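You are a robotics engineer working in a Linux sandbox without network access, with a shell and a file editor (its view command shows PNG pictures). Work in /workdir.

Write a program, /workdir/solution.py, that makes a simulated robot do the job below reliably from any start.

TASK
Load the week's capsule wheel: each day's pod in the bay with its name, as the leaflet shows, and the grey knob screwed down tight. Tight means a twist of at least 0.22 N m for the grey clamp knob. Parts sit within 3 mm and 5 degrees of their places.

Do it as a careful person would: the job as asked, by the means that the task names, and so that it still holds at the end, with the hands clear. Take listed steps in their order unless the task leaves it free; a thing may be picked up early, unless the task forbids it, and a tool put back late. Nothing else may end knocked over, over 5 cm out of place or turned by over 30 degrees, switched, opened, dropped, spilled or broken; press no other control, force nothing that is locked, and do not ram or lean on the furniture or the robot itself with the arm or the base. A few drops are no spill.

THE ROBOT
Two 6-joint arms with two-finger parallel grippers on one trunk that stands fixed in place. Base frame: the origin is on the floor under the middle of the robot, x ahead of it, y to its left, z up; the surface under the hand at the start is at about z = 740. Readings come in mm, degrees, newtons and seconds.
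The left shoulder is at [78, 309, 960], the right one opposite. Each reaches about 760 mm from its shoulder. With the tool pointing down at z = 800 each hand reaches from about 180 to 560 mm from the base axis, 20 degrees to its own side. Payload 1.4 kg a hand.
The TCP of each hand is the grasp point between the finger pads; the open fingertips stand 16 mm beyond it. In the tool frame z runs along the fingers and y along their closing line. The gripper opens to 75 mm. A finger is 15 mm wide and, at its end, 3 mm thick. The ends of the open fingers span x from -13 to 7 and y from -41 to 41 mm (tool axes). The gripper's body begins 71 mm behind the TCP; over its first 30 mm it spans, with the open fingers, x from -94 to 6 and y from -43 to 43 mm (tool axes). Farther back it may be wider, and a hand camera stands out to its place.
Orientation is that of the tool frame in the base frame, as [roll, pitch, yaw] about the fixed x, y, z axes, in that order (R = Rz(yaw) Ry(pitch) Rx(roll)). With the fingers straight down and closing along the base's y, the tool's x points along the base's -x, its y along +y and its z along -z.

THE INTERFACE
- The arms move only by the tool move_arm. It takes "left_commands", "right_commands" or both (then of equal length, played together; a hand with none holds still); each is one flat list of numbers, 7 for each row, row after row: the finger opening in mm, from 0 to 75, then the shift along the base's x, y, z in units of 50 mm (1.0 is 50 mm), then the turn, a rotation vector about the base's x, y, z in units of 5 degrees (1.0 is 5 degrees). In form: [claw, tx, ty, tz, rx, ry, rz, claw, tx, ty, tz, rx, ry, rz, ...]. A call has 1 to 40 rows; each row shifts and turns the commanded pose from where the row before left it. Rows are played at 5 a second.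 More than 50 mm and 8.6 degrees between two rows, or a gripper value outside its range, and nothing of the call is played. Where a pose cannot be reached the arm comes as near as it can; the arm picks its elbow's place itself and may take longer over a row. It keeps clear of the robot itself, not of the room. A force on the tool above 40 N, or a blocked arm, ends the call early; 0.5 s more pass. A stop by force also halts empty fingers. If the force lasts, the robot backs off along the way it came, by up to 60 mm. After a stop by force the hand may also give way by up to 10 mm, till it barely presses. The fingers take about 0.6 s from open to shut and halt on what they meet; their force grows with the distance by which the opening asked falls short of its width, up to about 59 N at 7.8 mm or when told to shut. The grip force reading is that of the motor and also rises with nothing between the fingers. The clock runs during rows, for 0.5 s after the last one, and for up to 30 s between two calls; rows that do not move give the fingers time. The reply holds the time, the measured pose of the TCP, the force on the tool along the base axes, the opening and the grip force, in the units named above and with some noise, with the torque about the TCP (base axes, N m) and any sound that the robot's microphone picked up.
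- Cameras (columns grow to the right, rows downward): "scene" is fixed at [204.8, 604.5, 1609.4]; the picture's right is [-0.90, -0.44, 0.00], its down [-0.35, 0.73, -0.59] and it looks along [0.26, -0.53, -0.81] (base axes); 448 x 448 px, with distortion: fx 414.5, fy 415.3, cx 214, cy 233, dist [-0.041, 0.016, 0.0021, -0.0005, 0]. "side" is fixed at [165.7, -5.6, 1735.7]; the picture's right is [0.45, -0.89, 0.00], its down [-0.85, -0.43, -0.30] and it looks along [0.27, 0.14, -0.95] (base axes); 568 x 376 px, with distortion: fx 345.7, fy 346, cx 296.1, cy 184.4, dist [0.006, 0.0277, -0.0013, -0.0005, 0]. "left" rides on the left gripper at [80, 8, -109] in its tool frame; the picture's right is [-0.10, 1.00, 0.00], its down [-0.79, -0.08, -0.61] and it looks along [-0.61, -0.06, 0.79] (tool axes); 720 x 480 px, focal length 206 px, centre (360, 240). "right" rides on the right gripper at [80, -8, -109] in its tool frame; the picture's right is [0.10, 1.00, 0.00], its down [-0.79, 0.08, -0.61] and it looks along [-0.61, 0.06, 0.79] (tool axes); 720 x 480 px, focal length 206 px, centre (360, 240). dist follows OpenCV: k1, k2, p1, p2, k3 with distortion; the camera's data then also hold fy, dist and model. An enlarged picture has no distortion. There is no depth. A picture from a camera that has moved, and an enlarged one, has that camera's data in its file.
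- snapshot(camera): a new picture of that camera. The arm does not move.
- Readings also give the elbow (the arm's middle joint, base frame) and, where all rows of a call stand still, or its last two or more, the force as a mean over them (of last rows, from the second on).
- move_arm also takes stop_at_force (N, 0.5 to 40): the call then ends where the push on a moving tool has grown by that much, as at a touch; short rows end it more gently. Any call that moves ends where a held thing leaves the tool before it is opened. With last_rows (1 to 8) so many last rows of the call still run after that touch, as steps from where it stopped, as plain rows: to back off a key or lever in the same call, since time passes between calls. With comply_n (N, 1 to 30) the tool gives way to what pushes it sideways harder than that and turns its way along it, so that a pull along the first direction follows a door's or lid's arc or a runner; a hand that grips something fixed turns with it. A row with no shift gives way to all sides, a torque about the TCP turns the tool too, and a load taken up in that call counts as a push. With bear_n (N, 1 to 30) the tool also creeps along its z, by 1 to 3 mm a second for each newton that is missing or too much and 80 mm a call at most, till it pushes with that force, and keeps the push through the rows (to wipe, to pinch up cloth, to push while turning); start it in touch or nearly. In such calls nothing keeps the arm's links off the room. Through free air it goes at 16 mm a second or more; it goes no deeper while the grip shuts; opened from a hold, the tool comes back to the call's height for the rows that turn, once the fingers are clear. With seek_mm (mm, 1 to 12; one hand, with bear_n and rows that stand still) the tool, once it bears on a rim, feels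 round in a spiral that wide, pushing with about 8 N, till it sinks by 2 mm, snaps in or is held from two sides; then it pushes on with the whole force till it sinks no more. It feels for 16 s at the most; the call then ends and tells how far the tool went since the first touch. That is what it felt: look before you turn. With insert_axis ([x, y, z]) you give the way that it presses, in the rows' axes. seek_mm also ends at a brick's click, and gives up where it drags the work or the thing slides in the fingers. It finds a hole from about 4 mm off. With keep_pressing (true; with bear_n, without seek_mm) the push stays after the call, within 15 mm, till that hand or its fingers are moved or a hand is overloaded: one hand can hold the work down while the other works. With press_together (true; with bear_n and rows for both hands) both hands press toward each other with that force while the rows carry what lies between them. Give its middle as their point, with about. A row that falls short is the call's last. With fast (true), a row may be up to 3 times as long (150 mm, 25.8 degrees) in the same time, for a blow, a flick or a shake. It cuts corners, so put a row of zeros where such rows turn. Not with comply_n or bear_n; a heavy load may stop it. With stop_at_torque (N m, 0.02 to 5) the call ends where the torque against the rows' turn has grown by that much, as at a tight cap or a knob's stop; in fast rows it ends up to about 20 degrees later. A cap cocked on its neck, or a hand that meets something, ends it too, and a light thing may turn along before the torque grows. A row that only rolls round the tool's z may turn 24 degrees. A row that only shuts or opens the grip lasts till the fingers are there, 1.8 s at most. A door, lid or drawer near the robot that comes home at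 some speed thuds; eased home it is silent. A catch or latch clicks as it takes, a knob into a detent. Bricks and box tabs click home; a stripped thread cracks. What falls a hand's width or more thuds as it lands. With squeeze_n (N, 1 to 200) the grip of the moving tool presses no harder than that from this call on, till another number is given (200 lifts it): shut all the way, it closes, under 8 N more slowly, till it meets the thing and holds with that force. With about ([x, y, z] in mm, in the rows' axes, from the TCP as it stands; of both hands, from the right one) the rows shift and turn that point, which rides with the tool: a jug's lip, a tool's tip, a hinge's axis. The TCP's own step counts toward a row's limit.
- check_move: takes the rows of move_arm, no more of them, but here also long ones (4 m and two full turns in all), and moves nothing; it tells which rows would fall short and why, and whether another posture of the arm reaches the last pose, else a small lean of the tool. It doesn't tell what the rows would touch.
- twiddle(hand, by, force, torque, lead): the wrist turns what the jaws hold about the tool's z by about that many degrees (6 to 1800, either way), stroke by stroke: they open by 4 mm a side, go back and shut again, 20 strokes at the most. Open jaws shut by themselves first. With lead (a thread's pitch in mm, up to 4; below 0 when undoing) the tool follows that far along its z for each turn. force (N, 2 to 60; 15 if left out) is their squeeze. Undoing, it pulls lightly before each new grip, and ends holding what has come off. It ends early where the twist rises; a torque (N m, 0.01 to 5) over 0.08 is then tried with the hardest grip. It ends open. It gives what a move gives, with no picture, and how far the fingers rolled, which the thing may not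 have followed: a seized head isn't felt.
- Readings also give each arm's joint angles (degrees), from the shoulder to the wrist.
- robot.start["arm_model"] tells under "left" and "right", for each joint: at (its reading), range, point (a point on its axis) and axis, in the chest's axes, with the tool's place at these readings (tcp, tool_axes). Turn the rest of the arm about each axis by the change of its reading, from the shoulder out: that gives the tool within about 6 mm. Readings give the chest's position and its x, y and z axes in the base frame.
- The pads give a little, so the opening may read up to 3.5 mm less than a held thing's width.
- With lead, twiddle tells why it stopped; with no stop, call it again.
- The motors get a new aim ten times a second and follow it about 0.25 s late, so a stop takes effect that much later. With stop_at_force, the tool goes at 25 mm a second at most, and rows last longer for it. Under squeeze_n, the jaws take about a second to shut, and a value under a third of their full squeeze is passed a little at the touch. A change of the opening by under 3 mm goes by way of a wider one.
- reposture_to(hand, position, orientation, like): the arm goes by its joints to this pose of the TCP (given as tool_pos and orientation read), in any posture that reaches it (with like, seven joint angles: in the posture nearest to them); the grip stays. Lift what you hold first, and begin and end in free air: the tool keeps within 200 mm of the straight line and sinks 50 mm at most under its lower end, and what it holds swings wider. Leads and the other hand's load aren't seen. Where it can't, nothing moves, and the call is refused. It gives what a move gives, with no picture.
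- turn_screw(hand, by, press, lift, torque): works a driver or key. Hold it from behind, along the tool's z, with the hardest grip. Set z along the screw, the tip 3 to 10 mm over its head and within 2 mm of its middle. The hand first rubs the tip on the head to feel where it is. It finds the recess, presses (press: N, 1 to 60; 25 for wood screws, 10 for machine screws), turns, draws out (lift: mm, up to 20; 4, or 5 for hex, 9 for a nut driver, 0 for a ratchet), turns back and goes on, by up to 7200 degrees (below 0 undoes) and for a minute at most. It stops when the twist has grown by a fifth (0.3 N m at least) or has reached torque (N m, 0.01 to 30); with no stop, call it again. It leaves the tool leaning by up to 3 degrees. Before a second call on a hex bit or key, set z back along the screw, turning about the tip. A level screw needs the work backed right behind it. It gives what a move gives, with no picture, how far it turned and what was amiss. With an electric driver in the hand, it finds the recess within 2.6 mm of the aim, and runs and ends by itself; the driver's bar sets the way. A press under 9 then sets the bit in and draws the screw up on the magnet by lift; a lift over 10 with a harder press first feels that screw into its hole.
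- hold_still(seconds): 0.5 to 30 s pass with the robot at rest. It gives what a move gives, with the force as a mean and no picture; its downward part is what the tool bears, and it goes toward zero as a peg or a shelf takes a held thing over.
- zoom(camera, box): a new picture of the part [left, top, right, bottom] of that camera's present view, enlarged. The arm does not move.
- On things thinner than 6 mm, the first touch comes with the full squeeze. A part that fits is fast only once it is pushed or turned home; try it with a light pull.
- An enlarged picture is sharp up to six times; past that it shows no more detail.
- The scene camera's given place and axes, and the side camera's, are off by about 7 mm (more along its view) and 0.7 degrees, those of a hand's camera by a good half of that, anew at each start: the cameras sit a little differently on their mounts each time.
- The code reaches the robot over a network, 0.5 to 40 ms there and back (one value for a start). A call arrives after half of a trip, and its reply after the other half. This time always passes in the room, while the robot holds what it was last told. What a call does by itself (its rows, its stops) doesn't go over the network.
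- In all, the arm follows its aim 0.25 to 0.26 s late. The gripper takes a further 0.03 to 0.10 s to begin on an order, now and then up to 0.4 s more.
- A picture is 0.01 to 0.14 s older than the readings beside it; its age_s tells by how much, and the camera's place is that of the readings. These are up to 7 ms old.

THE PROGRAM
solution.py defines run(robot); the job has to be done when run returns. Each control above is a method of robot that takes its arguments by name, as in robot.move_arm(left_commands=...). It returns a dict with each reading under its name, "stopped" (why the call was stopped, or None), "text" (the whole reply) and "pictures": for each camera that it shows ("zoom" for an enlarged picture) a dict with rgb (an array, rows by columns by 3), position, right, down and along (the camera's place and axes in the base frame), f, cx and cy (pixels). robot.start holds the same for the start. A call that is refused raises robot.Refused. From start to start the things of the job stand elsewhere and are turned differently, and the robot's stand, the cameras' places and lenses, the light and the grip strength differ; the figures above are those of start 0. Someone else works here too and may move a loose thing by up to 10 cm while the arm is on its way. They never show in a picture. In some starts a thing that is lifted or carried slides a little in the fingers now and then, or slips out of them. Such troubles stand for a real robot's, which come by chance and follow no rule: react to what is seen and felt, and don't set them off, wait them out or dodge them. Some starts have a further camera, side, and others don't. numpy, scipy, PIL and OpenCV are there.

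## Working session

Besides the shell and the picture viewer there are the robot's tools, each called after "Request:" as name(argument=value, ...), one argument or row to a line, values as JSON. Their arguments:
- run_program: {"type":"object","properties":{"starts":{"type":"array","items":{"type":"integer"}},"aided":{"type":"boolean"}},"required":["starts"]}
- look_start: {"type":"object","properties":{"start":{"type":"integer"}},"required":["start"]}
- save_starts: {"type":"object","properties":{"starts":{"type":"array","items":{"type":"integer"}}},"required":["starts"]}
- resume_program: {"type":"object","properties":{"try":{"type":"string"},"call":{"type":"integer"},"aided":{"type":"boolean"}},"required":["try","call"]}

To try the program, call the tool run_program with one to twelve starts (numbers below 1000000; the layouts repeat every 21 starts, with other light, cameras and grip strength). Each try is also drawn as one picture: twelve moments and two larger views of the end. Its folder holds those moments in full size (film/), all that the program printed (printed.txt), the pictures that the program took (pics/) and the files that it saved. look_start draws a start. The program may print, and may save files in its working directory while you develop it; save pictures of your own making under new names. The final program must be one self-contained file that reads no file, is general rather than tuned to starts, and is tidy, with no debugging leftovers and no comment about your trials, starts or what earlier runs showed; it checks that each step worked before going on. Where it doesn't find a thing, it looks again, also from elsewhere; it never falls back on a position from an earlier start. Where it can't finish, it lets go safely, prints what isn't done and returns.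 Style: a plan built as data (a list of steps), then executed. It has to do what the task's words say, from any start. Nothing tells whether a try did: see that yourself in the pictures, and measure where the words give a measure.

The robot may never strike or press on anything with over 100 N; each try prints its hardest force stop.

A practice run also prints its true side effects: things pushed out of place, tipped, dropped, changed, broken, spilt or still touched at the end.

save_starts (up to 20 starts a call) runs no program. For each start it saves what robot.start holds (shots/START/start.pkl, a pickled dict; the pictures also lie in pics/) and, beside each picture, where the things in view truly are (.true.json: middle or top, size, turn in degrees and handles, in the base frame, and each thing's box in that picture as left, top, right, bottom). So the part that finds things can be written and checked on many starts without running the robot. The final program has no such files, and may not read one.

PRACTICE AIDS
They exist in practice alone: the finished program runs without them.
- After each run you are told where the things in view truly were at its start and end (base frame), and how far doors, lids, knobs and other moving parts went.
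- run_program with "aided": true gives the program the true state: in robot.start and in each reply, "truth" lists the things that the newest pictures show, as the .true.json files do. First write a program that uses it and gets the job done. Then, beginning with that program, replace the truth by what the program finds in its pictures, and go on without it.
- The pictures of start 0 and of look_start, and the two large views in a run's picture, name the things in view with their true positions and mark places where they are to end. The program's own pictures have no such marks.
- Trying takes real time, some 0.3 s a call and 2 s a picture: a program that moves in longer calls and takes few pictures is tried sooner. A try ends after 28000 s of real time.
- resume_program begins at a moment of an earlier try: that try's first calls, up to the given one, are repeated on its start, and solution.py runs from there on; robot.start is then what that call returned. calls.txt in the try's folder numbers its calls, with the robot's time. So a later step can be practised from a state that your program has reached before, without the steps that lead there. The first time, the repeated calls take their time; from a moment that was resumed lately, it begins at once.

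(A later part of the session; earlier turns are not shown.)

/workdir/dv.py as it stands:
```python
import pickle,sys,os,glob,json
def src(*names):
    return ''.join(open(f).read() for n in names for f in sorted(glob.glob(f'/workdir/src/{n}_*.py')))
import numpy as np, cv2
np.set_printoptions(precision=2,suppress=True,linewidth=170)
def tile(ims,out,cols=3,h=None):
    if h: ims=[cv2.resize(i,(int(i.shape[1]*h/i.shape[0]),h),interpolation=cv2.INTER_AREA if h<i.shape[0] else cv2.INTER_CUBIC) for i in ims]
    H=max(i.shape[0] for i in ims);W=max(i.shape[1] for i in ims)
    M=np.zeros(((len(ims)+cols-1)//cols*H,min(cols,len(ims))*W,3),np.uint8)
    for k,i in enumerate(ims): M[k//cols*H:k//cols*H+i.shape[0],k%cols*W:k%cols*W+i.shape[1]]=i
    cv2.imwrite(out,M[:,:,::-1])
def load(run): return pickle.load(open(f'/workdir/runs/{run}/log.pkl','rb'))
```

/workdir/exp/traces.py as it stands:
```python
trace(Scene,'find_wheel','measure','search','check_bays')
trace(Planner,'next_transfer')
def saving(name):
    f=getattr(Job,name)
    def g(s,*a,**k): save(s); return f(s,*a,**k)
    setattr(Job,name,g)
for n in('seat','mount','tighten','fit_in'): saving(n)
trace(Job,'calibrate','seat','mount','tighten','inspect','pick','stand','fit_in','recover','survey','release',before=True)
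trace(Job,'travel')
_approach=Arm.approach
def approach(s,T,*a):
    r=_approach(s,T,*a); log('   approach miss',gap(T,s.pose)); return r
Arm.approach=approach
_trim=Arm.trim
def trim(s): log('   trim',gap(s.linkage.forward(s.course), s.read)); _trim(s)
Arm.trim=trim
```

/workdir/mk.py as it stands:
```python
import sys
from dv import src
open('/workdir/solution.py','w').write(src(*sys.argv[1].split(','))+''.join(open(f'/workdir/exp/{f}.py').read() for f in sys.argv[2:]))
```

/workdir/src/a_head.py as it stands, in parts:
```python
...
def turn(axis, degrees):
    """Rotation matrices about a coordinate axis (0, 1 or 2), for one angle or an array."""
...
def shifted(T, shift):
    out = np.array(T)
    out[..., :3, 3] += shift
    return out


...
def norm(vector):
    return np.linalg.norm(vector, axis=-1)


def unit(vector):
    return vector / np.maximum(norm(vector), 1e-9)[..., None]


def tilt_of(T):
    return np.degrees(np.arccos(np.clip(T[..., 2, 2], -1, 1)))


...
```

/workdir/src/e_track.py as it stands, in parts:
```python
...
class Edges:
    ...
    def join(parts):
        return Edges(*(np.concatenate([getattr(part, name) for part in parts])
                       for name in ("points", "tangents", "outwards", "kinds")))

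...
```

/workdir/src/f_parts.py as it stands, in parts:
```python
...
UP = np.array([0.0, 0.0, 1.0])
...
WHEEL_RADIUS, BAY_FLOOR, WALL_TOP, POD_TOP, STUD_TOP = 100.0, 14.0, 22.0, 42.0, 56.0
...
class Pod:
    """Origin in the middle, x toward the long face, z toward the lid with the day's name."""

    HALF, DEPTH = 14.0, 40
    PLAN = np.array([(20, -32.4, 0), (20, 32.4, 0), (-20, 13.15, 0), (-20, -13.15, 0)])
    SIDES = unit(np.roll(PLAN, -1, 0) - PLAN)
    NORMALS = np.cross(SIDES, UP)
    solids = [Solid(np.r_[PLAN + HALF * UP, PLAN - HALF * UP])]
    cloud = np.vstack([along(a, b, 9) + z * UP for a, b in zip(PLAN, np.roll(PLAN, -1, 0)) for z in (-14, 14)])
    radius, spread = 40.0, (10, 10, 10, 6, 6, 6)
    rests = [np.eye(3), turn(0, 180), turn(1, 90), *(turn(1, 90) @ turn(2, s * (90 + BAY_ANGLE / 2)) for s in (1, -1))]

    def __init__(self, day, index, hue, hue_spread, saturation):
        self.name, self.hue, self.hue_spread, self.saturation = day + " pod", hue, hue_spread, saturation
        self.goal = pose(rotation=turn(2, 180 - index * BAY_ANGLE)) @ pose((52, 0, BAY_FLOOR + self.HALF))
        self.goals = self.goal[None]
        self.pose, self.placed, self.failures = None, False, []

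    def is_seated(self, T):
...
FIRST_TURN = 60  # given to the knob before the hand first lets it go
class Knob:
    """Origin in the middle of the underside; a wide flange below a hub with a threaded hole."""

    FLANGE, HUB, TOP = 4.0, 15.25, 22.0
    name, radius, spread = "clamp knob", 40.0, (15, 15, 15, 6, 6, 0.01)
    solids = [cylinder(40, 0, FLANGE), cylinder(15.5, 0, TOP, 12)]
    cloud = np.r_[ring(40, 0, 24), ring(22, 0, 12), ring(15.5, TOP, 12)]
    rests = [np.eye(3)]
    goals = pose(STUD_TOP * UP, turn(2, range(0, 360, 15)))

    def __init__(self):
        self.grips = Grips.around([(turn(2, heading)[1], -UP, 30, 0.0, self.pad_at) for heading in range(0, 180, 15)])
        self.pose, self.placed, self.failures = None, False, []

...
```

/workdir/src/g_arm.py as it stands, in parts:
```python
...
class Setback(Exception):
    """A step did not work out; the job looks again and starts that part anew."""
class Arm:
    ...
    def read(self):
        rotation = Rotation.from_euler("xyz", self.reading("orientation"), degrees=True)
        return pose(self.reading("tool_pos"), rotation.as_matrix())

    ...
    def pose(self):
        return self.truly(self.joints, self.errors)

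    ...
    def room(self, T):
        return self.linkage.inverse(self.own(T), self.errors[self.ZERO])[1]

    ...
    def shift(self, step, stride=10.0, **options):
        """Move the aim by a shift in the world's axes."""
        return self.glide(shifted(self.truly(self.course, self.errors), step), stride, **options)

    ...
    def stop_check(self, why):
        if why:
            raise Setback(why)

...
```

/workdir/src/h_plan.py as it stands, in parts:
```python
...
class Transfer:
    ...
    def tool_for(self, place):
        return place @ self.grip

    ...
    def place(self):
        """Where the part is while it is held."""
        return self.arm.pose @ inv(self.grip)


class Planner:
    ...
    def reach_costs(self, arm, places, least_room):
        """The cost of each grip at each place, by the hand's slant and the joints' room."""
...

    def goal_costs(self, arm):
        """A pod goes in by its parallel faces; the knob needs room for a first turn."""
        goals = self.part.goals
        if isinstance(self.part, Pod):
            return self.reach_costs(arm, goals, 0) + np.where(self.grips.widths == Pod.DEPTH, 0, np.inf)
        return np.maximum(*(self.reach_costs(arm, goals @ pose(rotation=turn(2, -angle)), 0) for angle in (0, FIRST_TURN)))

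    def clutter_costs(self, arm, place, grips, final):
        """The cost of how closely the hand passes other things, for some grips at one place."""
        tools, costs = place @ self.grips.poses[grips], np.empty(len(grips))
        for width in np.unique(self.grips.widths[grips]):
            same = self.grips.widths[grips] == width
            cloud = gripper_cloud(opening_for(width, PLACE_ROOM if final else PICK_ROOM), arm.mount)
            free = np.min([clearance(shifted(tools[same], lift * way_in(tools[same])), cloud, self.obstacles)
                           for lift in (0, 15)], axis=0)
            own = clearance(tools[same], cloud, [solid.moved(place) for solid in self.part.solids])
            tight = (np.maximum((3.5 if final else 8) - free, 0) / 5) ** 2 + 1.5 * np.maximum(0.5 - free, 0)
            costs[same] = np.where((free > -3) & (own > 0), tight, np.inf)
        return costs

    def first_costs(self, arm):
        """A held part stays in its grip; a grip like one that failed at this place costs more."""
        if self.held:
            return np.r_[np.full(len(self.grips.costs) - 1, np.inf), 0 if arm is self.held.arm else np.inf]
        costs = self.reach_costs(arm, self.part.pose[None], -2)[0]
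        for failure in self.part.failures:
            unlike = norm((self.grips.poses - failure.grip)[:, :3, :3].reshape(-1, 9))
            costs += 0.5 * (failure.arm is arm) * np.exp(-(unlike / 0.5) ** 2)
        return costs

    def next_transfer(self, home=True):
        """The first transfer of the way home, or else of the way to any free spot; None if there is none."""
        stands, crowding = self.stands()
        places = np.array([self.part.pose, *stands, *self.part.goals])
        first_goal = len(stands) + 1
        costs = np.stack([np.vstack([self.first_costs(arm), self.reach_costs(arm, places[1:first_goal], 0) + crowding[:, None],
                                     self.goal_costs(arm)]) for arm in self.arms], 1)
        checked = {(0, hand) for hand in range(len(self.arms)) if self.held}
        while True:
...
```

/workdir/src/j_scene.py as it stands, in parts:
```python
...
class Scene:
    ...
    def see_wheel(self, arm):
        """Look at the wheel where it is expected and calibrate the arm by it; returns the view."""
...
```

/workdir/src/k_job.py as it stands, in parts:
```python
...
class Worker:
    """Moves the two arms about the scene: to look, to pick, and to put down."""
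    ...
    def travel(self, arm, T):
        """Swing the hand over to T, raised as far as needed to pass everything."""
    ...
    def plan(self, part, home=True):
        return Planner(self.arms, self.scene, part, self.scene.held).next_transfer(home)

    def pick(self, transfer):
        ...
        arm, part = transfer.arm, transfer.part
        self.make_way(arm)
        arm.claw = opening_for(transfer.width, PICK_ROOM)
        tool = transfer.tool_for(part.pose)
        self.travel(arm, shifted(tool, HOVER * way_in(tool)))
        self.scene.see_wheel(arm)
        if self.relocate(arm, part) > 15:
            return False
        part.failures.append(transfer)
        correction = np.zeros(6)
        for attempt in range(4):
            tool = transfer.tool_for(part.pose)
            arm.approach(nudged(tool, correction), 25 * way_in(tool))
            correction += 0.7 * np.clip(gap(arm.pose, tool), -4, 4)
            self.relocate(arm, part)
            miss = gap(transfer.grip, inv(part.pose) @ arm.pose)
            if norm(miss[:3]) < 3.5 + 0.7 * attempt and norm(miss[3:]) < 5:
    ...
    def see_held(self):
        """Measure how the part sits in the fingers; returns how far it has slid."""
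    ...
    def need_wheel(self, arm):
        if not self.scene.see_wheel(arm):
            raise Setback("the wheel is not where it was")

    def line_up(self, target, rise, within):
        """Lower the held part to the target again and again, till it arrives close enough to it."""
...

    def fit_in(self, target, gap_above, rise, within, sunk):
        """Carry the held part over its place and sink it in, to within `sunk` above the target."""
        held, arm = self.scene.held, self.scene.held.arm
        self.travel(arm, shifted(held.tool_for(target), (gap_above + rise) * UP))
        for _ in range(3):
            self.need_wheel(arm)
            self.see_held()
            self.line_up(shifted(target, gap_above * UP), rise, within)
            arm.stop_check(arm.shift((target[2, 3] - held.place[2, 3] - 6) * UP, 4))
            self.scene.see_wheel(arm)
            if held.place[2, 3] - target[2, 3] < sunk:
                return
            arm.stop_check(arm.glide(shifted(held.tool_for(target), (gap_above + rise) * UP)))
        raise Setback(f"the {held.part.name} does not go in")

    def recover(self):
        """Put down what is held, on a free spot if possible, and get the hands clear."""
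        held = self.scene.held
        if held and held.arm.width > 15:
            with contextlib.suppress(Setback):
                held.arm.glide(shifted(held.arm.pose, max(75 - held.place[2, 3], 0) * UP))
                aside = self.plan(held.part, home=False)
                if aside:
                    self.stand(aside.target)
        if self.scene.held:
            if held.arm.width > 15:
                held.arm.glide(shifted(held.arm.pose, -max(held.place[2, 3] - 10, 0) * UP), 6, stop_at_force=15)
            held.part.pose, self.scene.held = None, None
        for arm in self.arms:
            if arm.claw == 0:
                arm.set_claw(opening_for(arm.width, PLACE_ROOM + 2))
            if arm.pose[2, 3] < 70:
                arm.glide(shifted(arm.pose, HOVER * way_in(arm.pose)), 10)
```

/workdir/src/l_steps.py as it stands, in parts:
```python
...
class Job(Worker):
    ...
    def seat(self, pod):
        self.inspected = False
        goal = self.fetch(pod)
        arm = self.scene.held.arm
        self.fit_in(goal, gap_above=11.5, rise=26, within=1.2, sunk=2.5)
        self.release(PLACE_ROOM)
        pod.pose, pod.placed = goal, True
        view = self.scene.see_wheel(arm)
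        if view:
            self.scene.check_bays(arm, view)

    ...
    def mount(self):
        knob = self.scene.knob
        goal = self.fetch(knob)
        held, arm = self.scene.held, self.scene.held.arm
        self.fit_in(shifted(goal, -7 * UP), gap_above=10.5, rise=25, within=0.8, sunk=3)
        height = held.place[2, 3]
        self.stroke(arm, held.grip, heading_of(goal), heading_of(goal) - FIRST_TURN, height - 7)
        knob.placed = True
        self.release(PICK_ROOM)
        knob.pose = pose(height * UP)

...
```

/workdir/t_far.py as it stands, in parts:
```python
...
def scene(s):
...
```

```bash
cd /workdir; python - <<'EOF'
def sub(p,*pairs):
    s=open(p).read()
    for a,b in pairs:
        assert a in s,(p,a)
        s=s.replace(a,b)
    open(p,'w').write(s)
def between(p,a,b,new):
    s=open(p).read(); i=s.index(a); j=s.index(b,i); open(p,'w').write(s[:i]+new+s[j:])
sub('src/f_parts.py',
('''        self.goals = self.goal[None]
        self.pose, self.placed, self.failures = None, False, []
''','''        self.goals = self.goal @ pose(self.HEEL, turn(1, -self.LEANS)) @ pose(-self.HEEL)
        self.pose, self.placed, self.bad_picks, self.bad_fits = None, False, [], []
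'''),
('''    HALF, DEPTH = 14.0, 40
''','''    HALF, DEPTH = 14.0, 40
    HEEL, LEANS = np.array([-20, 0, -10]), np.array([0, 3, 6, 9, 12])  # into a far bay it goes heel first
'''),
('''        self.pose, self.placed, self.failures = None, False, []
''','''        self.pose, self.placed, self.bad_picks, self.bad_fits = None, False, [], []
'''))
between('src/h_plan.py','    def goal_costs(self','    def clutter_costs(','''    def aversion(self, arm, failures):
        """A grip like one that has failed costs more."""
        costs = np.zeros(len(self.grips.costs))
        for failure in failures:
            unlike = norm((self.grips.poses - failure.grip)[:, :3, :3].reshape(-1, 9))
            costs += 0.5 * (failure.arm is arm) * np.exp(-(unlike / 0.5) ** 2)
        return costs

    def goal_costs(self, arm):
        """The camera should look down on the goal. A pod goes in by its parallel faces, and
        level if it can; the knob needs room for a first turn."""
        goals = self.part.goals
        sight = (goals[:, None] @ self.grips.poses)[..., 2, :3] @ unit(arm.mount[:3, 3])
        costs = (np.maximum(np.degrees(np.arccos(sight)) - 50, 0) / 25) ** 2 + self.aversion(arm, self.part.bad_fits)
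        if isinstance(self.part, Pod):
            costs += 0.1 * Pod.LEANS[:, None] + np.where(self.grips.widths == Pod.DEPTH, 0, np.inf)
            return costs + self.reach_costs(arm, goals, 0)
        return costs + np.maximum(*(self.reach_costs(arm, goals @ pose(rotation=turn(2, -angle)), 0) for angle in (0, FIRST_TURN)))

''')
between('src/h_plan.py','    def first_costs(self','    def next_transfer(','''    def first_costs(self, arm):
        """A held part stays in its grip."""
        if self.held:
            return np.r_[np.full(len(self.grips.costs) - 1, np.inf), 0 if arm is self.held.arm else np.inf]
        return self.reach_costs(arm, self.part.pose[None], -2)[0] + self.aversion(arm, self.part.bad_picks)

''')
s=open('src/k_job.py').read().replace('.failures.','.bad_picks.'); open('src/k_job.py','w').write(s)
between('src/k_job.py','    def fit_in(self','    def recover(self','''    def fit_in(self, target, depth, within):
        """Carry the held part over its place, which is that deep, and sink it in. The distance from the
        camera is the least certain, so further tries aim a little nearer and a little farther."""
        held, arm = self.scene.held, self.scene.held.arm
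        held.part.bad_fits.append(held)
        height = lambda: held.place[2, 3] - target[2, 3]
        self.travel(arm, shifted(held.tool_for(target), (depth + 30) * UP))
        for bias in (0, 0, 1.5, -1.5):
            self.need_wheel(arm)
            self.see_held()
            sight = unit((held.place - arm.camera)[:3, 3] * (1, 1, 0))
            self.line_up(shifted(target, (depth + 4) * UP + bias * within * sight), 26, within)
            for aim, expected in ((depth - 5.5, depth - 1), (-5, 2.5)):
                arm.stop_check(arm.shift((aim - height()) * UP, 4))
                self.scene.see_wheel(arm)
                if height() > expected:
                    break
            else:
                return
            arm.stop_check(arm.shift((depth + 33 - height()) * UP))
        raise Setback(f"the {held.part.name} does not go in")

''')
sub('src/l_steps.py',
("self.fit_in(goal, gap_above=11.5, rise=26, within=1.2, sunk=2.5)","self.fit_in(goal, WALL_TOP - BAY_FLOOR, within=1.2)"),
("pod.pose, pod.placed = goal, True","pod.pose, pod.placed = pod.goal, True"),
("self.fit_in(shifted(goal, -7 * UP), gap_above=10.5, rise=25, within=0.8, sunk=3)","self.fit_in(shifted(goal, -Knob.LEAD_IN * UP), Knob.LEAD_IN, within=0.8)"))
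sub('src/f_parts.py',("    FLANGE, HUB, TOP = 4.0, 15.25, 22.0\n","    FLANGE, HUB, TOP = 4.0, 15.25, 22.0\n    LEAD_IN = 7.0  # how far it slides onto the stud before the thread takes\n"))
EOF
cat > t_plan.py <<'EOF'
from dv import *
exec(src(*'abcefghijk'))
import time
DAYS=['red','orange','yellow','green','blue','purple','pink']
WH={0:(550,110),15:(500,110),17:(550,160)}
class Rb: pass
def setup(s,zero=None):
    d=pickle.load(open(f'shots/{s}/start.pkl','rb'));T={}
    for f in glob.glob(f'shots/{s}/pics/*.true.json'):
        for t in json.load(open(f))['things']:
            if any(w in t['name'] for w in('shirt','cloth','bag','mat','towel','sock')): continue
            T[t['name'].split()[0]]=t
    W=np.r_[T['pod']['centre'][:2] if 'pod' in T else WH[s],752.]
    r=Rb(); r.start=d; w=Worker(r)
    for a in w.arms:
        a.base=pose(-W)
        if zero is not None: a.errors[a.ZERO]=zero.normal(0,1.5,6)
    for p,c in zip(w.scene.pods,DAYS):
        t=T[c];p.pose=pose(t['centre']-W,turn(2,t['yaw']-90)@turn(1,90 if t['tilt']>60 else 0))
        if 0<t['tilt']<60:p.pose[2,3]=14
    w.scene.knob.pose=pose(T['grey']['centre']-W-[0,0,11])
    return w,W
if __name__=='__main__':
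  for s in (map(int,sys.argv[1:]) if sys.argv[1:] else range(21)):
    w,W=setup(s); out=[];t0=time.time()
    for p in w.scene.parts:
        txt=p.name[:3]+':'
        for k in range(5):
            t=w.plan(p)
            if t is None: txt+='NONE!!>'; break
            txt+=f"{t.arm.side[0]}{int(t.width)}/{int(round(180-tilt_of(p.pose@t.grip)))}"
            if t.final:
                tool=t.target@t.grip; txt+=(f"lean{int(round(tilt_of(t.target)))}" if tilt_of(t.target)>1 else '')+f"r{t.arm.room(tool):.0f}v{np.degrees(np.arccos(tool[2,:3]@unit(t.arm.mount[:3,3]))):.0f}"
            txt+='>'; p.pose=t.target
            if t.final: break
        out.append(txt[:-1]); p.pose=getattr(p,'goal',p.pose); p.placed=True
    print(s,W[:2].astype(int),' '.join(out),round(time.time()-t0),flush=True)
EOF
(python t_plan.py 0 1 2 3 4 5 6 7 8 9 10 > /tmp/p1.txt 2>&1 & python t_plan.py 11 12 13 14 15 16 17 18 19 20 > /tmp/p2.txt 2>&1; wait); cat /tmp/p1.txt /tmp/p2.txt
```

```text
0 [550 110] Mon:r57/0>l40/0r24v37 Tue:l40/15r39v52 Wed:r40/0>l40/15r33v52 Thu:l40/25r18v62 Fri:r57/40>l40/0lean12r13v38 Sat:l40/20r14v57 Sun:l40/10r23v47 cla:l30/15r19v52 1
1 [500 110] Mon:l40/0r7v36 Tue:l40/15>l40/0r33v36 Wed:l40/45>l40/0r18v36 Thu:l40/0>l40/10r20v46 Fri:r40/0>l40/0lean3r16v36 Sat:l57/0>l40/10r23v46 Sun:r40/45>l40/5r31v41 cla:l30/30r69v66 2
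2 [500 160] Mon:l40/0r39v37 Tue:l40/0r36v37 Wed:r57/30>l40/0r23v37 Thu:l40/40>l40/5r20v42 Fri:r40/0>l40/0r20v37 Sat:l57/30>l40/5r25v42 Sun:r40/0>l40/5r36v42 cla:l30/0r18v37 2
3 [550  60] Mon:l40/10r7v26 Tue:l57/30>l40/5r22v41 Wed:r57/0>l40/15r22v51 Thu:l40/30r21v66 Fri:r40/40r13v78 Sat:l40/0>l40/30r20v66 Sun:r57/45>l40/15r21v51 cla:l30/20r21v56 1
4 [500  60] Mon:r57/30>l40/0r29v36 Tue:l57/20>l40/0r30v36 Wed:r40/0>l40/5r23v41 Thu:l40/15r19v51 Fri:r40/30r21v66 Sat:l40/0>l40/20r27v56 Sun:r40/0r19v36 cla:l30/10r24v46 2
5 [500 110] Mon:r40/25r19v61 Tue:l40/10r43v47 Wed:r40/35>l40/0r18v37 Thu:l40/10r20v47 Fri:r40/35r14v71 Sat:l40/25r51v62 Sun:r40/30>l40/5r31v42 cla:l30/5r21v42 1
6 [500 160] Mon:l40/0r14v37 Tue:l40/0r36v37 Wed:l57/30>l40/0r22v37 Thu:l40/30>l40/5r20v42 Fri:l40/10r19v47 Sat:l40/0>l40/5r25v42 Sun:l40/10r45v47 cla:l30/20r53v57 1
7 [500 160] Mon:l40/15r46v51 Tue:l40/20>l40/0r36v36 Wed:r40/5>l40/0r22v36 Thu:l40/0lean3r15v36 Fri:l57/0>l40/0r19v36 Sat:l40/5r25v41 Sun:r40/0>l40/5r36v41 cla:l30/0r15v36 2
8 [550 110] Mon:r40/0>l40/0r24v35 Tue:l40/0>l40/0r21v35 Wed:l57/50>l40/15r33v50 Thu:l40/25r18v60 Fri:r40/45>l40/0lean12r13v35 Sat:l40/0>l40/25r28v60 Sun:r40/0>l40/10r23v45 cla:l30/15r19v50 2
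9 [550 210] Mon:l40/20r22v16 Tue:l57/0>l40/0r26v36 Wed:r40/25>l40/10r29v46 Thu:l40/40>l40/20r17v56 Fri:l40/20lean6r22v57 Sat:l40/15r30v51 Sun:r40/5>l40/5r29v41 cla:l30/20r45v56 2
10 [500 210] Mon:l40/10r16v45 Tue:l40/0r37v35 Wed:r57/0>l40/0r25v35 Thu:l57/35>l40/5r25v40 Fri:l40/15r14v50 Sat:l40/0>l40/5r30v40 Sun:l40/5r22v30 cla:l30/20r55v55 1
11 [500  60] Mon:r40/15>l40/0r29v36 Tue:l40/0r30v36 Wed:r40/15>l40/5r23v41 Thu:l40/20>l40/15r19v51 Fri:l57/0>l40/0lean9r18v35 Sat:l40/20r27v56 Sun:r40/15r20v52 cla:l30/25r52v61 2
12 [500  60] Mon:l40/0r29v36 Tue:l40/10r20v26 Wed:r40/0>l40/5r23v41 Thu:l40/0>l40/15r19v51 Fri:r57/30>l40/0lean9r21v38 Sat:l57/0>l40/20r27v56 Sun:r40/15r20v51 cla:l30/25r52v61 2
13 [500 110] Mon:l40/0r34v38 Tue:l57/20>l40/0r33v38 Wed:r57/10>l40/0r18v38 Thu:l40/10r20v48 Fri:l40/40>l40/0lean3r16v38 Sat:l40/10r23v48 Sun:l40/25r69v63 cla:l30/25r57v63 1
14 [500  10] Mon:r40/0>l40/0r19v36 Tue:l40/0r25v36 Wed:r40/0>l40/10r24v46 Thu:l40/0>l40/20r17v56 Fri:r40/30r36v67 Sat:l40/25lean3r22v61 Sun:r40/5r26v42 cla:l30/15r19v51 1
15 [500 110] Mon:l40/0r34v35 Tue:l40/0r33v35 Wed:r40/0>l40/0r18v35 Thu:l40/0>l40/10r20v45 Fri:r57/50>l40/0lean3r16v35 Sat:l40/30>l40/10r23v45 Sun:r40/5>l40/5r31v40 cla:l30/5r21v40 2
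16 [500 110] Mon:l40/0r34v36 Tue:l40/0r33v36 Wed:r40/35>l40/0r18v36 Thu:l40/20r40v56 Fri:r57/0>l40/0lean3r16v36 Sat:l40/0>l40/10r23v46 Sun:r40/0>l40/5r31v41 cla:l30/25r57v61 2
17 [550 160] Mon:l40/25r4v62 Tue:l40/0r24v37 Wed:l40/25r59v62 Thu:l40/20lean3r23v57 Fri:r57/35>l40/0lean9r19v38 Sat:l40/0>l40/15r18v52 Sun:l40/5r22v42 cla:l30/35r57v72 1
18 [500  60] Mon:r57/0>r40/15r21v54 Tue:l40/0r30v37 Wed:r40/30>l40/5r24v42 Thu:l40/15r19v52 Fri:l40/15lean9r22v52 Sat:l40/20r27v57 Sun:l57/0>l40/5r19v42 cla:l30/30r65v67 1
19 [500 110] Mon:r57/25>l40/0r34v35 Tue:l40/0r33v35 Wed:r40/0>l40/0r18v35 Thu:l40/10r20v45 Fri:r40/0>l40/0lean3r15v35 Sat:l28/0>l28/60>r40/42>l40/10r23v45 Sun:r40/45>l40/5r31v40 cla:l30/30r66v65 30
20 [500 110] Mon:r57/15>l40/0r34v36 Tue:l40/5r28v31 Wed:r40/0>l40/0r18v36 Thu:l40/0>l40/10r20v46 Fri:r40/5>l40/0lean3r16v36 Sat:l40/30>l40/10r23v46 Sun:r40/0>l40/5r31v41 cla:l30/40r67v76 7
```

```bash
cd /workdir && ./build.sh && wc -l src/*.py solution.py && cat build.sh && ls runs | tail -8
```

```text
    85 src/a_head.py
    64 src/b_kin.py
    47 src/c_solid.py
   162 src/e_track.py
   207 src/f_parts.py
   209 src/g_arm.py
   147 src/h_plan.py
   151 src/i_find.py
   135 src/j_scene.py
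   219 src/k_job.py
   171 src/l_steps.py
    33 src/m_run.py
  1722 solution.py
  3352 total
#!/bin/bash
cd /workdir; python mk.py a,b,c,e,f,g,h,i,j,k,l,m "$@" dev traces tail; python -c "import ast;ast.parse(open('solution.py').read())"
016_start9
017_start6
018_start6
019_start6
020_start6
021_start3
022_start3
023_start3
```

```bash
cd /workdir && cat src/k_job.py src/l_steps.py src/m_run.py
```

```text
# ---------------------------------------------------------------- handling the parts

DOWN = np.diag([-1.0, 1.0, -1.0])


def pointing(position, heading, slant, roll=0.0):
    """The tool slanted from straight down toward the heading; unrolled, its camera is underneath."""
    return pose(position, turn(2, heading) @ turn(1, -slant) @ DOWN @ turn(2, roll))


class Worker:
    """Moves the two arms about the scene: to look, to pick, and to put down."""

    LOOKOUTS = ((310, 200, 1040, 27), (330, 340, 1030, 20), (370, 170, 1000, 20), (260, 260, 1010, 12))
    PARKING = (280, 450, 1020, 20)  # each: ahead, to the arm's own side, height and slant

    def __init__(self, robot):
        self.arms, self.scene = [Arm(robot, side) for side in ("left", "right")], Scene()
        self.middle = 0.0  # how far to the left the work lies

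    def travel(self, arm, T):
        """Swing the hand over to T, raised as far as needed to pass everything."""
        held = self.scene.held if self.scene.held and self.scene.held.arm is arm else None
        cloud = gripper_cloud(max(arm.width, arm.claw), arm.mount)
        if held:
            cloud = np.r_[cloud, apply(inv(held.grip), held.part.cloud)]
        obstacles = self.scene.obstacles(held and held.part)
        low, high = arm.linkage.limits.T - arm.errors[arm.ZERO]
        start, goal = arm.joints, np.clip(arm.joints_for(T), low, high)

        def raised(lift):
            return np.clip(np.array([start, goal]) + (0, -lift, 0, lift, 0, 0), low, high)

        def cost(lift):
            over = np.linspace(*raised(lift), 16)
            path = np.r_[np.linspace(start, over[0], 3), over, np.linspace(over[-1], goal, 3)]
            free = clearance(np.array([arm.truly(q, arm.errors) for q in path]), cloud, obstacles)
            return (np.maximum(25 - free, 0) ** 2).sum() + 10 * lift

        lift = min((0, 2, 4, 7, 11, 16, 22), key=cost)
        arm.stop_check(arm.follow([*raised(lift), goal], 30 if held else 38, still=2))
        arm.trim()

    def withdraw(self, arm, post, middle=0.0):
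        ahead, aside, height, slant = post
        T = arm.base @ pointing((ahead, middle + (aside if arm.side == "left" else -aside), height), 0, slant)
        if norm(gap(arm.pose, T)) > 50 and arm.room(T) > 0:
            self.travel(arm, T)

    def make_way(self, arm):
        for other in self.arms:
            if other is not arm:
                self.withdraw(other, self.PARKING)

    def take_lookouts(self, lookout):
        for arm in sorted(self.arms, key=lambda arm: norm(arm.pose[:2, 3])):
            arm.claw = WIDE
            self.withdraw(arm, lookout, self.middle)

    def overlook(self, arm, roll, distance):
        """Point the hand at the wheel, as steeply as the arm allows, and look; returns the view."""
        heading = np.degrees(np.arctan2(*-apply(arm.base, arm.linkage.base)[1::-1]))
        for slant in range(20, 60, 5):
            T = pointing((0, 0, 20), heading, slant, roll) @ pose(-distance * UP)
            if arm.room(T) > 6:
                self.make_way(arm)
                self.travel(arm, T)
                return self.scene.see_wheel(arm)

    def survey(self, wanted):
        """Find the wheel and all loose parts anew; if a wanted one is not seen, look from elsewhere."""
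        scene = self.scene
        missing = [part for part in scene.parts if not part.placed]
        for lookout in self.LOOKOUTS:
            self.take_lookouts(lookout)
            arms = [arm for arm in self.arms if self.get_bearings(arm)]
            missing = scene.search(arms, missing)
            if wanted not in missing:
                return
        raise Setback(f"the {wanted.name} is nowhere to be seen")

    def get_bearings(self, arm):
        if self.scene.see_wheel(arm):
            return True
        moved = self.scene.find_wheel(arm)
        if moved is not None and arm is self.arms[0]:
            self.scene.board = inv(moved) @ self.scene.board
        return moved is not None

    # Picking and putting down

    def plan(self, part, home=True):
        return Planner(self.arms, self.scene, part, self.scene.held).next_transfer(home)

    def pick(self, transfer):
        """Take hold of a part and lift it; returns False if it no longer lies as was planned."""
        arm, part = transfer.arm, transfer.part
        self.make_way(arm)
        arm.claw = opening_for(transfer.width, PICK_ROOM)
        tool = transfer.tool_for(part.pose)
        self.travel(arm, shifted(tool, HOVER * way_in(tool)))
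        self.scene.see_wheel(arm)
        if self.relocate(arm, part) > 15:
            return False
        part.bad_picks.append(transfer)
        correction = np.zeros(6)
        for attempt in range(4):
            tool = transfer.tool_for(part.pose)
            arm.approach(nudged(tool, correction), 25 * way_in(tool))
            correction += 0.7 * np.clip(gap(arm.pose, tool), -4, 4)
            self.relocate(arm, part)
            miss = gap(transfer.grip, inv(part.pose) @ arm.pose)
            if norm(miss[:3]) < 3.5 + 0.7 * attempt and norm(miss[3:]) < 5:
                break
        else:
            raise Setback(f"the fingers did not get round the {part.name}")
        arm.stop_check(arm.set_claw(0))
        if abs(arm.width - transfer.width + 0.5) > 4:
            raise Setback(f"the fingers did not close on the {part.name}")
        self.scene.held = transfer
        transfer.grip = inv(part.pose) @ arm.pose
        arm.stop_check(arm.glide(shifted(arm.pose, HOVER * UP)))
        self.see_held()
        part.bad_picks.pop()
        return True

    def relocate(self, arm, part):
        """Measure a part from close by; returns how far it is from where it was thought to be."""
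        seen = self.scene.measure(arm, part, part.pose[:3, 3], part.pose)
        if seen is None:
            raise Setback(f"the {part.name} is not where it was")
        change, part.pose = norm(gap(part.pose, seen)), seen
        return change

    def see_held(self):
        """Measure how the part sits in the fingers; returns how far it has slid."""
        held = self.scene.held
        if held.arm.width < 15:
            raise Setback(f"the {held.part.name} has slipped out")
        held.part.pose = held.place
        change = self.relocate(held.arm, held.part)
        held.grip = inv(held.part.pose) @ held.arm.pose
        return change

    def release(self, room):
        """Open the fingers, and take them up and away."""
        held, arm = self.scene.held, self.scene.held.arm
        held.part.pose, self.scene.held = held.place, None
        arm.set_claw(opening_for(held.width, room))
        arm.stop_check(arm.glide(shifted(arm.pose, HOVER * way_in(arm.pose)), 10))

    def stand(self, target):
        held, arm = self.scene.held, self.scene.held.arm
        self.travel(arm, shifted(held.tool_for(target), 30 * UP))
        self.scene.see_wheel(arm)
        self.see_held()
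        arm.stop_check(arm.glide(shifted(held.tool_for(target), -2 * UP), 6))
        self.release(PICK_ROOM)
        held.part.bad_picks.clear()

    def need_wheel(self, arm):
        if not self.scene.see_wheel(arm):
            raise Setback("the wheel is not where it was")

    def line_up(self, target, rise, within):
        """Lower the held part to the target again and again, till it arrives close enough to it."""
        held, arm, correction = self.scene.held, self.scene.held.arm, np.zeros(6)
        for attempt in range(8):
            tool = held.tool_for(target)
            arm.approach(nudged(tool, correction), rise * UP)
            correction += 0.7 * gap(arm.pose, tool)
            self.need_wheel(arm)
            miss = gap(held.place, target)
            if norm(miss[:2]) < within * (1 + attempt / 12) and norm(miss[3:]) < 2.5:
                return
        raise Setback(f"the {held.part.name} could not be lined up")

    def fit_in(self, target, depth, within):
        """Carry the held part over its place, which is that deep, and sink it in. The distance from the
        camera is the least certain, so further tries aim a little nearer and a little farther."""
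        held, arm = self.scene.held, self.scene.held.arm
        held.part.bad_fits.append(held)
        height = lambda: held.place[2, 3] - target[2, 3]
        self.travel(arm, shifted(held.tool_for(target), (depth + 30) * UP))
        for bias in (0, 0, 1.5, -1.5):
            self.need_wheel(arm)
            self.see_held()
            sight = unit((held.place - arm.camera)[:3, 3] * (1, 1, 0))
            self.line_up(shifted(target, (depth + 4) * UP + bias * within * sight), 26, within)
            for aim, expected in ((depth - 5.5, depth - 1), (-5, 2.5)):
                arm.stop_check(arm.shift((aim - height()) * UP, 4))
                self.scene.see_wheel(arm)
                if height() > expected:
                    break
            else:
                return
            arm.stop_check(arm.shift((depth + 33 - height()) * UP))
        raise Setback(f"the {held.part.name} does not go in")

    def recover(self):
        """Put down what is held, on a free spot if possible, and get the hands clear."""
        held = self.scene.held
        if held and held.arm.width > 15:
            with contextlib.suppress(Setback):
                held.arm.glide(shifted(held.arm.pose, max(75 - held.place[2, 3], 0) * UP))
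                aside = self.plan(held.part, home=False)
                if aside:
                    self.stand(aside.target)
        if self.scene.held:
            if held.arm.width > 15:
                held.arm.glide(shifted(held.arm.pose, -max(held.place[2, 3] - 10, 0) * UP), 6, stop_at_force=15)
            held.part.pose, self.scene.held = None, None
        for arm in self.arms:
            if arm.claw == 0:
                arm.set_claw(opening_for(arm.width, PLACE_ROOM + 2))
            if arm.pose[2, 3] < 70:
                arm.glide(shifted(arm.pose, HOVER * way_in(arm.pose)), 10)


# ---------------------------------------------------------------- the steps of the job

FIRM_TWIST = 0.34  # N m: the 0.22 asked for, plus what the joints' friction may add to the reading
PRESS = 26.0  # an aim this far below the knob presses on it with about 8 N
SWING_OPENING = 54.0


class Job(Worker):
    def __init__(self, robot):
        super().__init__(robot)
        self.calibrated, self.inspected, self.twist = [], False, 0.0

    def calibrate(self):
        """Let each arm find the wheel and see it from several postures."""
        for arm in self.arms:
            if arm in self.calibrated:
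                continue
            self.make_way(arm)
            for lookout in self.LOOKOUTS:
                self.withdraw(arm, lookout, self.middle)
                if not arm.knows_mount:
                    arm.find_fingers(arm.snapshot())
                if self.scene.find_wheel(arm) is not None:
                    break
            else:
                raise Setback("the wheel is nowhere to be seen")
            self.middle = inv(arm.base)[1, 3]
            for roll, distance in ((0, 200), (60, 160), (-60, 130)):
                self.overlook(arm, roll, distance)
            self.calibrated.append(arm)

    def fetch(self, part):
        """Get the part into a grip in which it can go to its goal, standing it down to change grips."""
        self.survey(part)
        for _ in range(10):
            transfer = self.plan(part) or self.plan_clearing(part)
            if not self.pick(transfer):
                continue
            onward = self.plan(transfer.part, home=transfer.part is part)
            if onward is None:
                raise Setback(f"there is no way to put the {transfer.part.name} down")
            if onward.final:
                return onward.target
            self.stand(onward.target)
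            self.survey(part)
        raise Setback(f"the {part.name} could not be brought to the wheel")

    def plan_clearing(self, part):
        """A transfer that takes a close neighbour out of the way."""
        for other in self.scene.parts:
            if other is not part and not other.placed and other.pose is not None \
                    and norm(other.pose[:3, 3] - part.pose[:3, 3]) < 120:
                transfer = self.plan(other, home=False)
                if transfer:
                    return transfer
        raise Setback(f"there is no way to take hold of the {part.name}")

    def seat(self, pod):
        self.inspected = False
        goal = self.fetch(pod)
        arm = self.scene.held.arm
        self.fit_in(goal, WALL_TOP - BAY_FLOOR, within=1.2)
        self.release(PLACE_ROOM)
        pod.pose, pod.placed = pod.goal, True
        view = self.scene.see_wheel(arm)
        if view:
            self.scene.check_bays(arm, view)

    def inspect(self):
        """Before the knob covers them, see that every pod is down in its bay."""
        unseen = set(self.scene.pods)
        for roll, arm in itertools.product((0, 60, -60), sorted(self.arms, key=lambda arm: norm(arm.pose[:2, 3]))):
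            view = self.overlook(arm, roll, 120)
            unseen -= set(self.scene.check_bays(arm, view) if view else [])
            if not any(pod.placed for pod in unseen):
                self.inspected = not unseen
                return
        raise Setback("not every pod could be seen")

    def mount(self):
        knob = self.scene.knob
        goal = self.fetch(knob)
        held, arm = self.scene.held, self.scene.held.arm
        self.fit_in(shifted(goal, -Knob.LEAD_IN * UP), Knob.LEAD_IN, within=0.8)
        height = held.place[2, 3]
        self.stroke(arm, held.grip, heading_of(goal), heading_of(goal) - FIRST_TURN, height - 7)
        knob.placed = True
        self.release(PICK_ROOM)
        knob.pose = pose(height * UP)

    def stroke(self, arm, grip, start, end, height, **options):
        """Swing a hand that is round the knob's hub about the stud, from one heading to another."""
        headings = np.linspace(start, end, int(abs(end - start) / 8) + 2)
        return arm.follow([arm.joints_for(T @ grip) for T in pose(height * UP, turn(2, headings))], 20, **options)

    def best_swing(self):
        """The arm and the grip that can swing farthest about the stud, with the first and last heading."""
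        headings, obstacles, options = np.arange(-360, 361, 5), self.scene.obstacles(self.scene.knob), []
        for arm, slant in itertools.product(self.arms, range(-45, 46, 5)):
            grip = pointing((Knob.TOP - 3) * UP, 0, slant) @ pose(-PAD)
            tools = pose(POD_TOP * UP, turn(2, headings)) @ grip
            fine = np.minimum(arm.room(shifted(tools, -PRESS * UP)), arm.room(shifted(tools, 10 * UP))) > 8
            if fine.any():
                fine[fine] = clearance(tools[fine], gripper_cloud(SWING_OPENING, arm.mount), obstacles) > 3
            marks = np.flatnonzero(np.diff(np.r_[False, fine, False])).reshape(-1, 2)
            for first, last in headings[marks - (0, 1)]:
                span, middle = min(last - first, 150), (first + last) / 2
                if span >= 40:
                    merit = span + 0.1 * (last - first) - 2 * abs(slant)
                    options.append((merit, arm, grip, middle + span / 2, middle - span / 2))
        if not options:
            raise Setback("neither hand can swing about the stud")
        return max(options, key=lambda option: option[0])[1:]

    def tighten(self):
        """Run the knob down stroke by stroke, with a new grip each time, till it is tight."""
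        arm, grip, start, end = self.best_swing()
        at_start = lambda height: pose(height * UP, turn(2, start))
        self.make_way(arm)
        arm.claw = SWING_OPENING
        self.travel(arm, at_start(self.scene.knob.pose[2, 3] + 30) @ grip)
        careful = False
        for _ in range(int(4000 / (start - end))):
            height = self.knob_height(arm)
            if norm(gap(arm.pose, at_start(height) @ grip)[:3]) > 4:
                arm.approach(at_start(height) @ grip, 20 * UP)
            arm.stop_check(arm.set_claw(0))
            if abs(arm.width - 2 * Knob.HUB) > 4:
                raise Setback("the fingers did not close on the knob")
            taken = inv(at_start(height)) @ arm.pose
            if careful or height < POD_TOP + 0.8:
                self.twist = self.careful_stroke(arm, taken, start, end, height)
                careful = False
            else:
                careful = bool(self.stroke(arm, taken, start, end, height - 8, stop_at_torque=0.3))
            arm.relax()
            arm.set_claw(SWING_OPENING)
            if self.twist >= FIRM_TWIST:
                arm.glide(shifted(arm.pose, HOVER * UP), 10)
                return
            reached = end + heading_of(arm.pose @ inv(pose(rotation=turn(2, end)) @ grip))
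            arm.stop_check(self.stroke(arm, grip, reached, start, height + 1))
        raise Setback("the knob does not come tight")

    def knob_height(self, arm):
        """See that the knob is on the stud, and how high."""
        knob = self.scene.knob
        arm.doubt_wheel()
        self.need_wheel(arm)
        knob.placed = False
        self.relocate(arm, knob)
        if norm(knob.pose[:2, 3]) > 4 or tilt_of(knob.pose) > 5:
            raise Setback("the knob is not on the stud")
        knob.pose, knob.placed = pose(knob.pose[2, 3] * UP), True
        return knob.pose[2, 3]

    def careful_stroke(self, arm, grip, start, end, height):
        """Turn in short steps while pressing the wheel onto the board; returns the twist reached."""
        headings, twists = np.arange(start, end - 1, -5), [0.0]
        for here, there in zip(headings, headings[1:]):
            arm.stop_check(self.stroke(arm, grip, here, there, height - PRESS))
            twists.append(arm.reading("moment")[2])
            if min(twists[-2:]) > 1.25 * FIRM_TWIST or min(twists[-4:]) > FIRM_TWIST:
                return min(twists[-2:])
        return 0.0

    def clear(self):
        for arm in sorted(self.arms, key=lambda arm: norm(arm.pose[:2, 3])):
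            self.withdraw(arm, self.PARKING)


# ---------------------------------------------------------------- the plan

Step = collections.namedtuple("Step", "name action done")
ATTEMPTS = 7  # for each step


def make_plan(job):
    scene = job.scene
    return [
        Step("find the wheel", job.calibrate, lambda: len(job.calibrated) == len(job.arms)),
        *(Step(f"put the {pod.name} in its bay", functools.partial(job.seat, pod), lambda pod=pod: pod.placed)
          for pod in scene.pods),
        Step("check the pods", job.inspect, lambda: job.inspected),
        Step("set the knob on the stud", job.mount, lambda: scene.knob.placed),
        Step("screw the knob down tight", job.tighten, lambda: job.twist >= FIRM_TWIST),
    ]


def run(robot):
    """Always works on the first step that is not done, so that one which came undone is done again."""
    job = Job(robot)
    plan, attempts = make_plan(job), collections.Counter()
    while (step := next((step for step in plan if not step.done()), None)) and attempts[step.name] < ATTEMPTS:
        attempts[step.name] += 1
        try:
            step.action()
        except (Setback, robot.Refused) as trouble:
            print(f"Setback in '{step.name}': {trouble}")
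            job.recover()
    with contextlib.suppress(Setback):
        job.clear()
    undone = [step.name for step in plan if not step.done()]
    print("Not done: " + "; ".join(undone) if undone else "The wheel is loaded and the knob is tight.")
```

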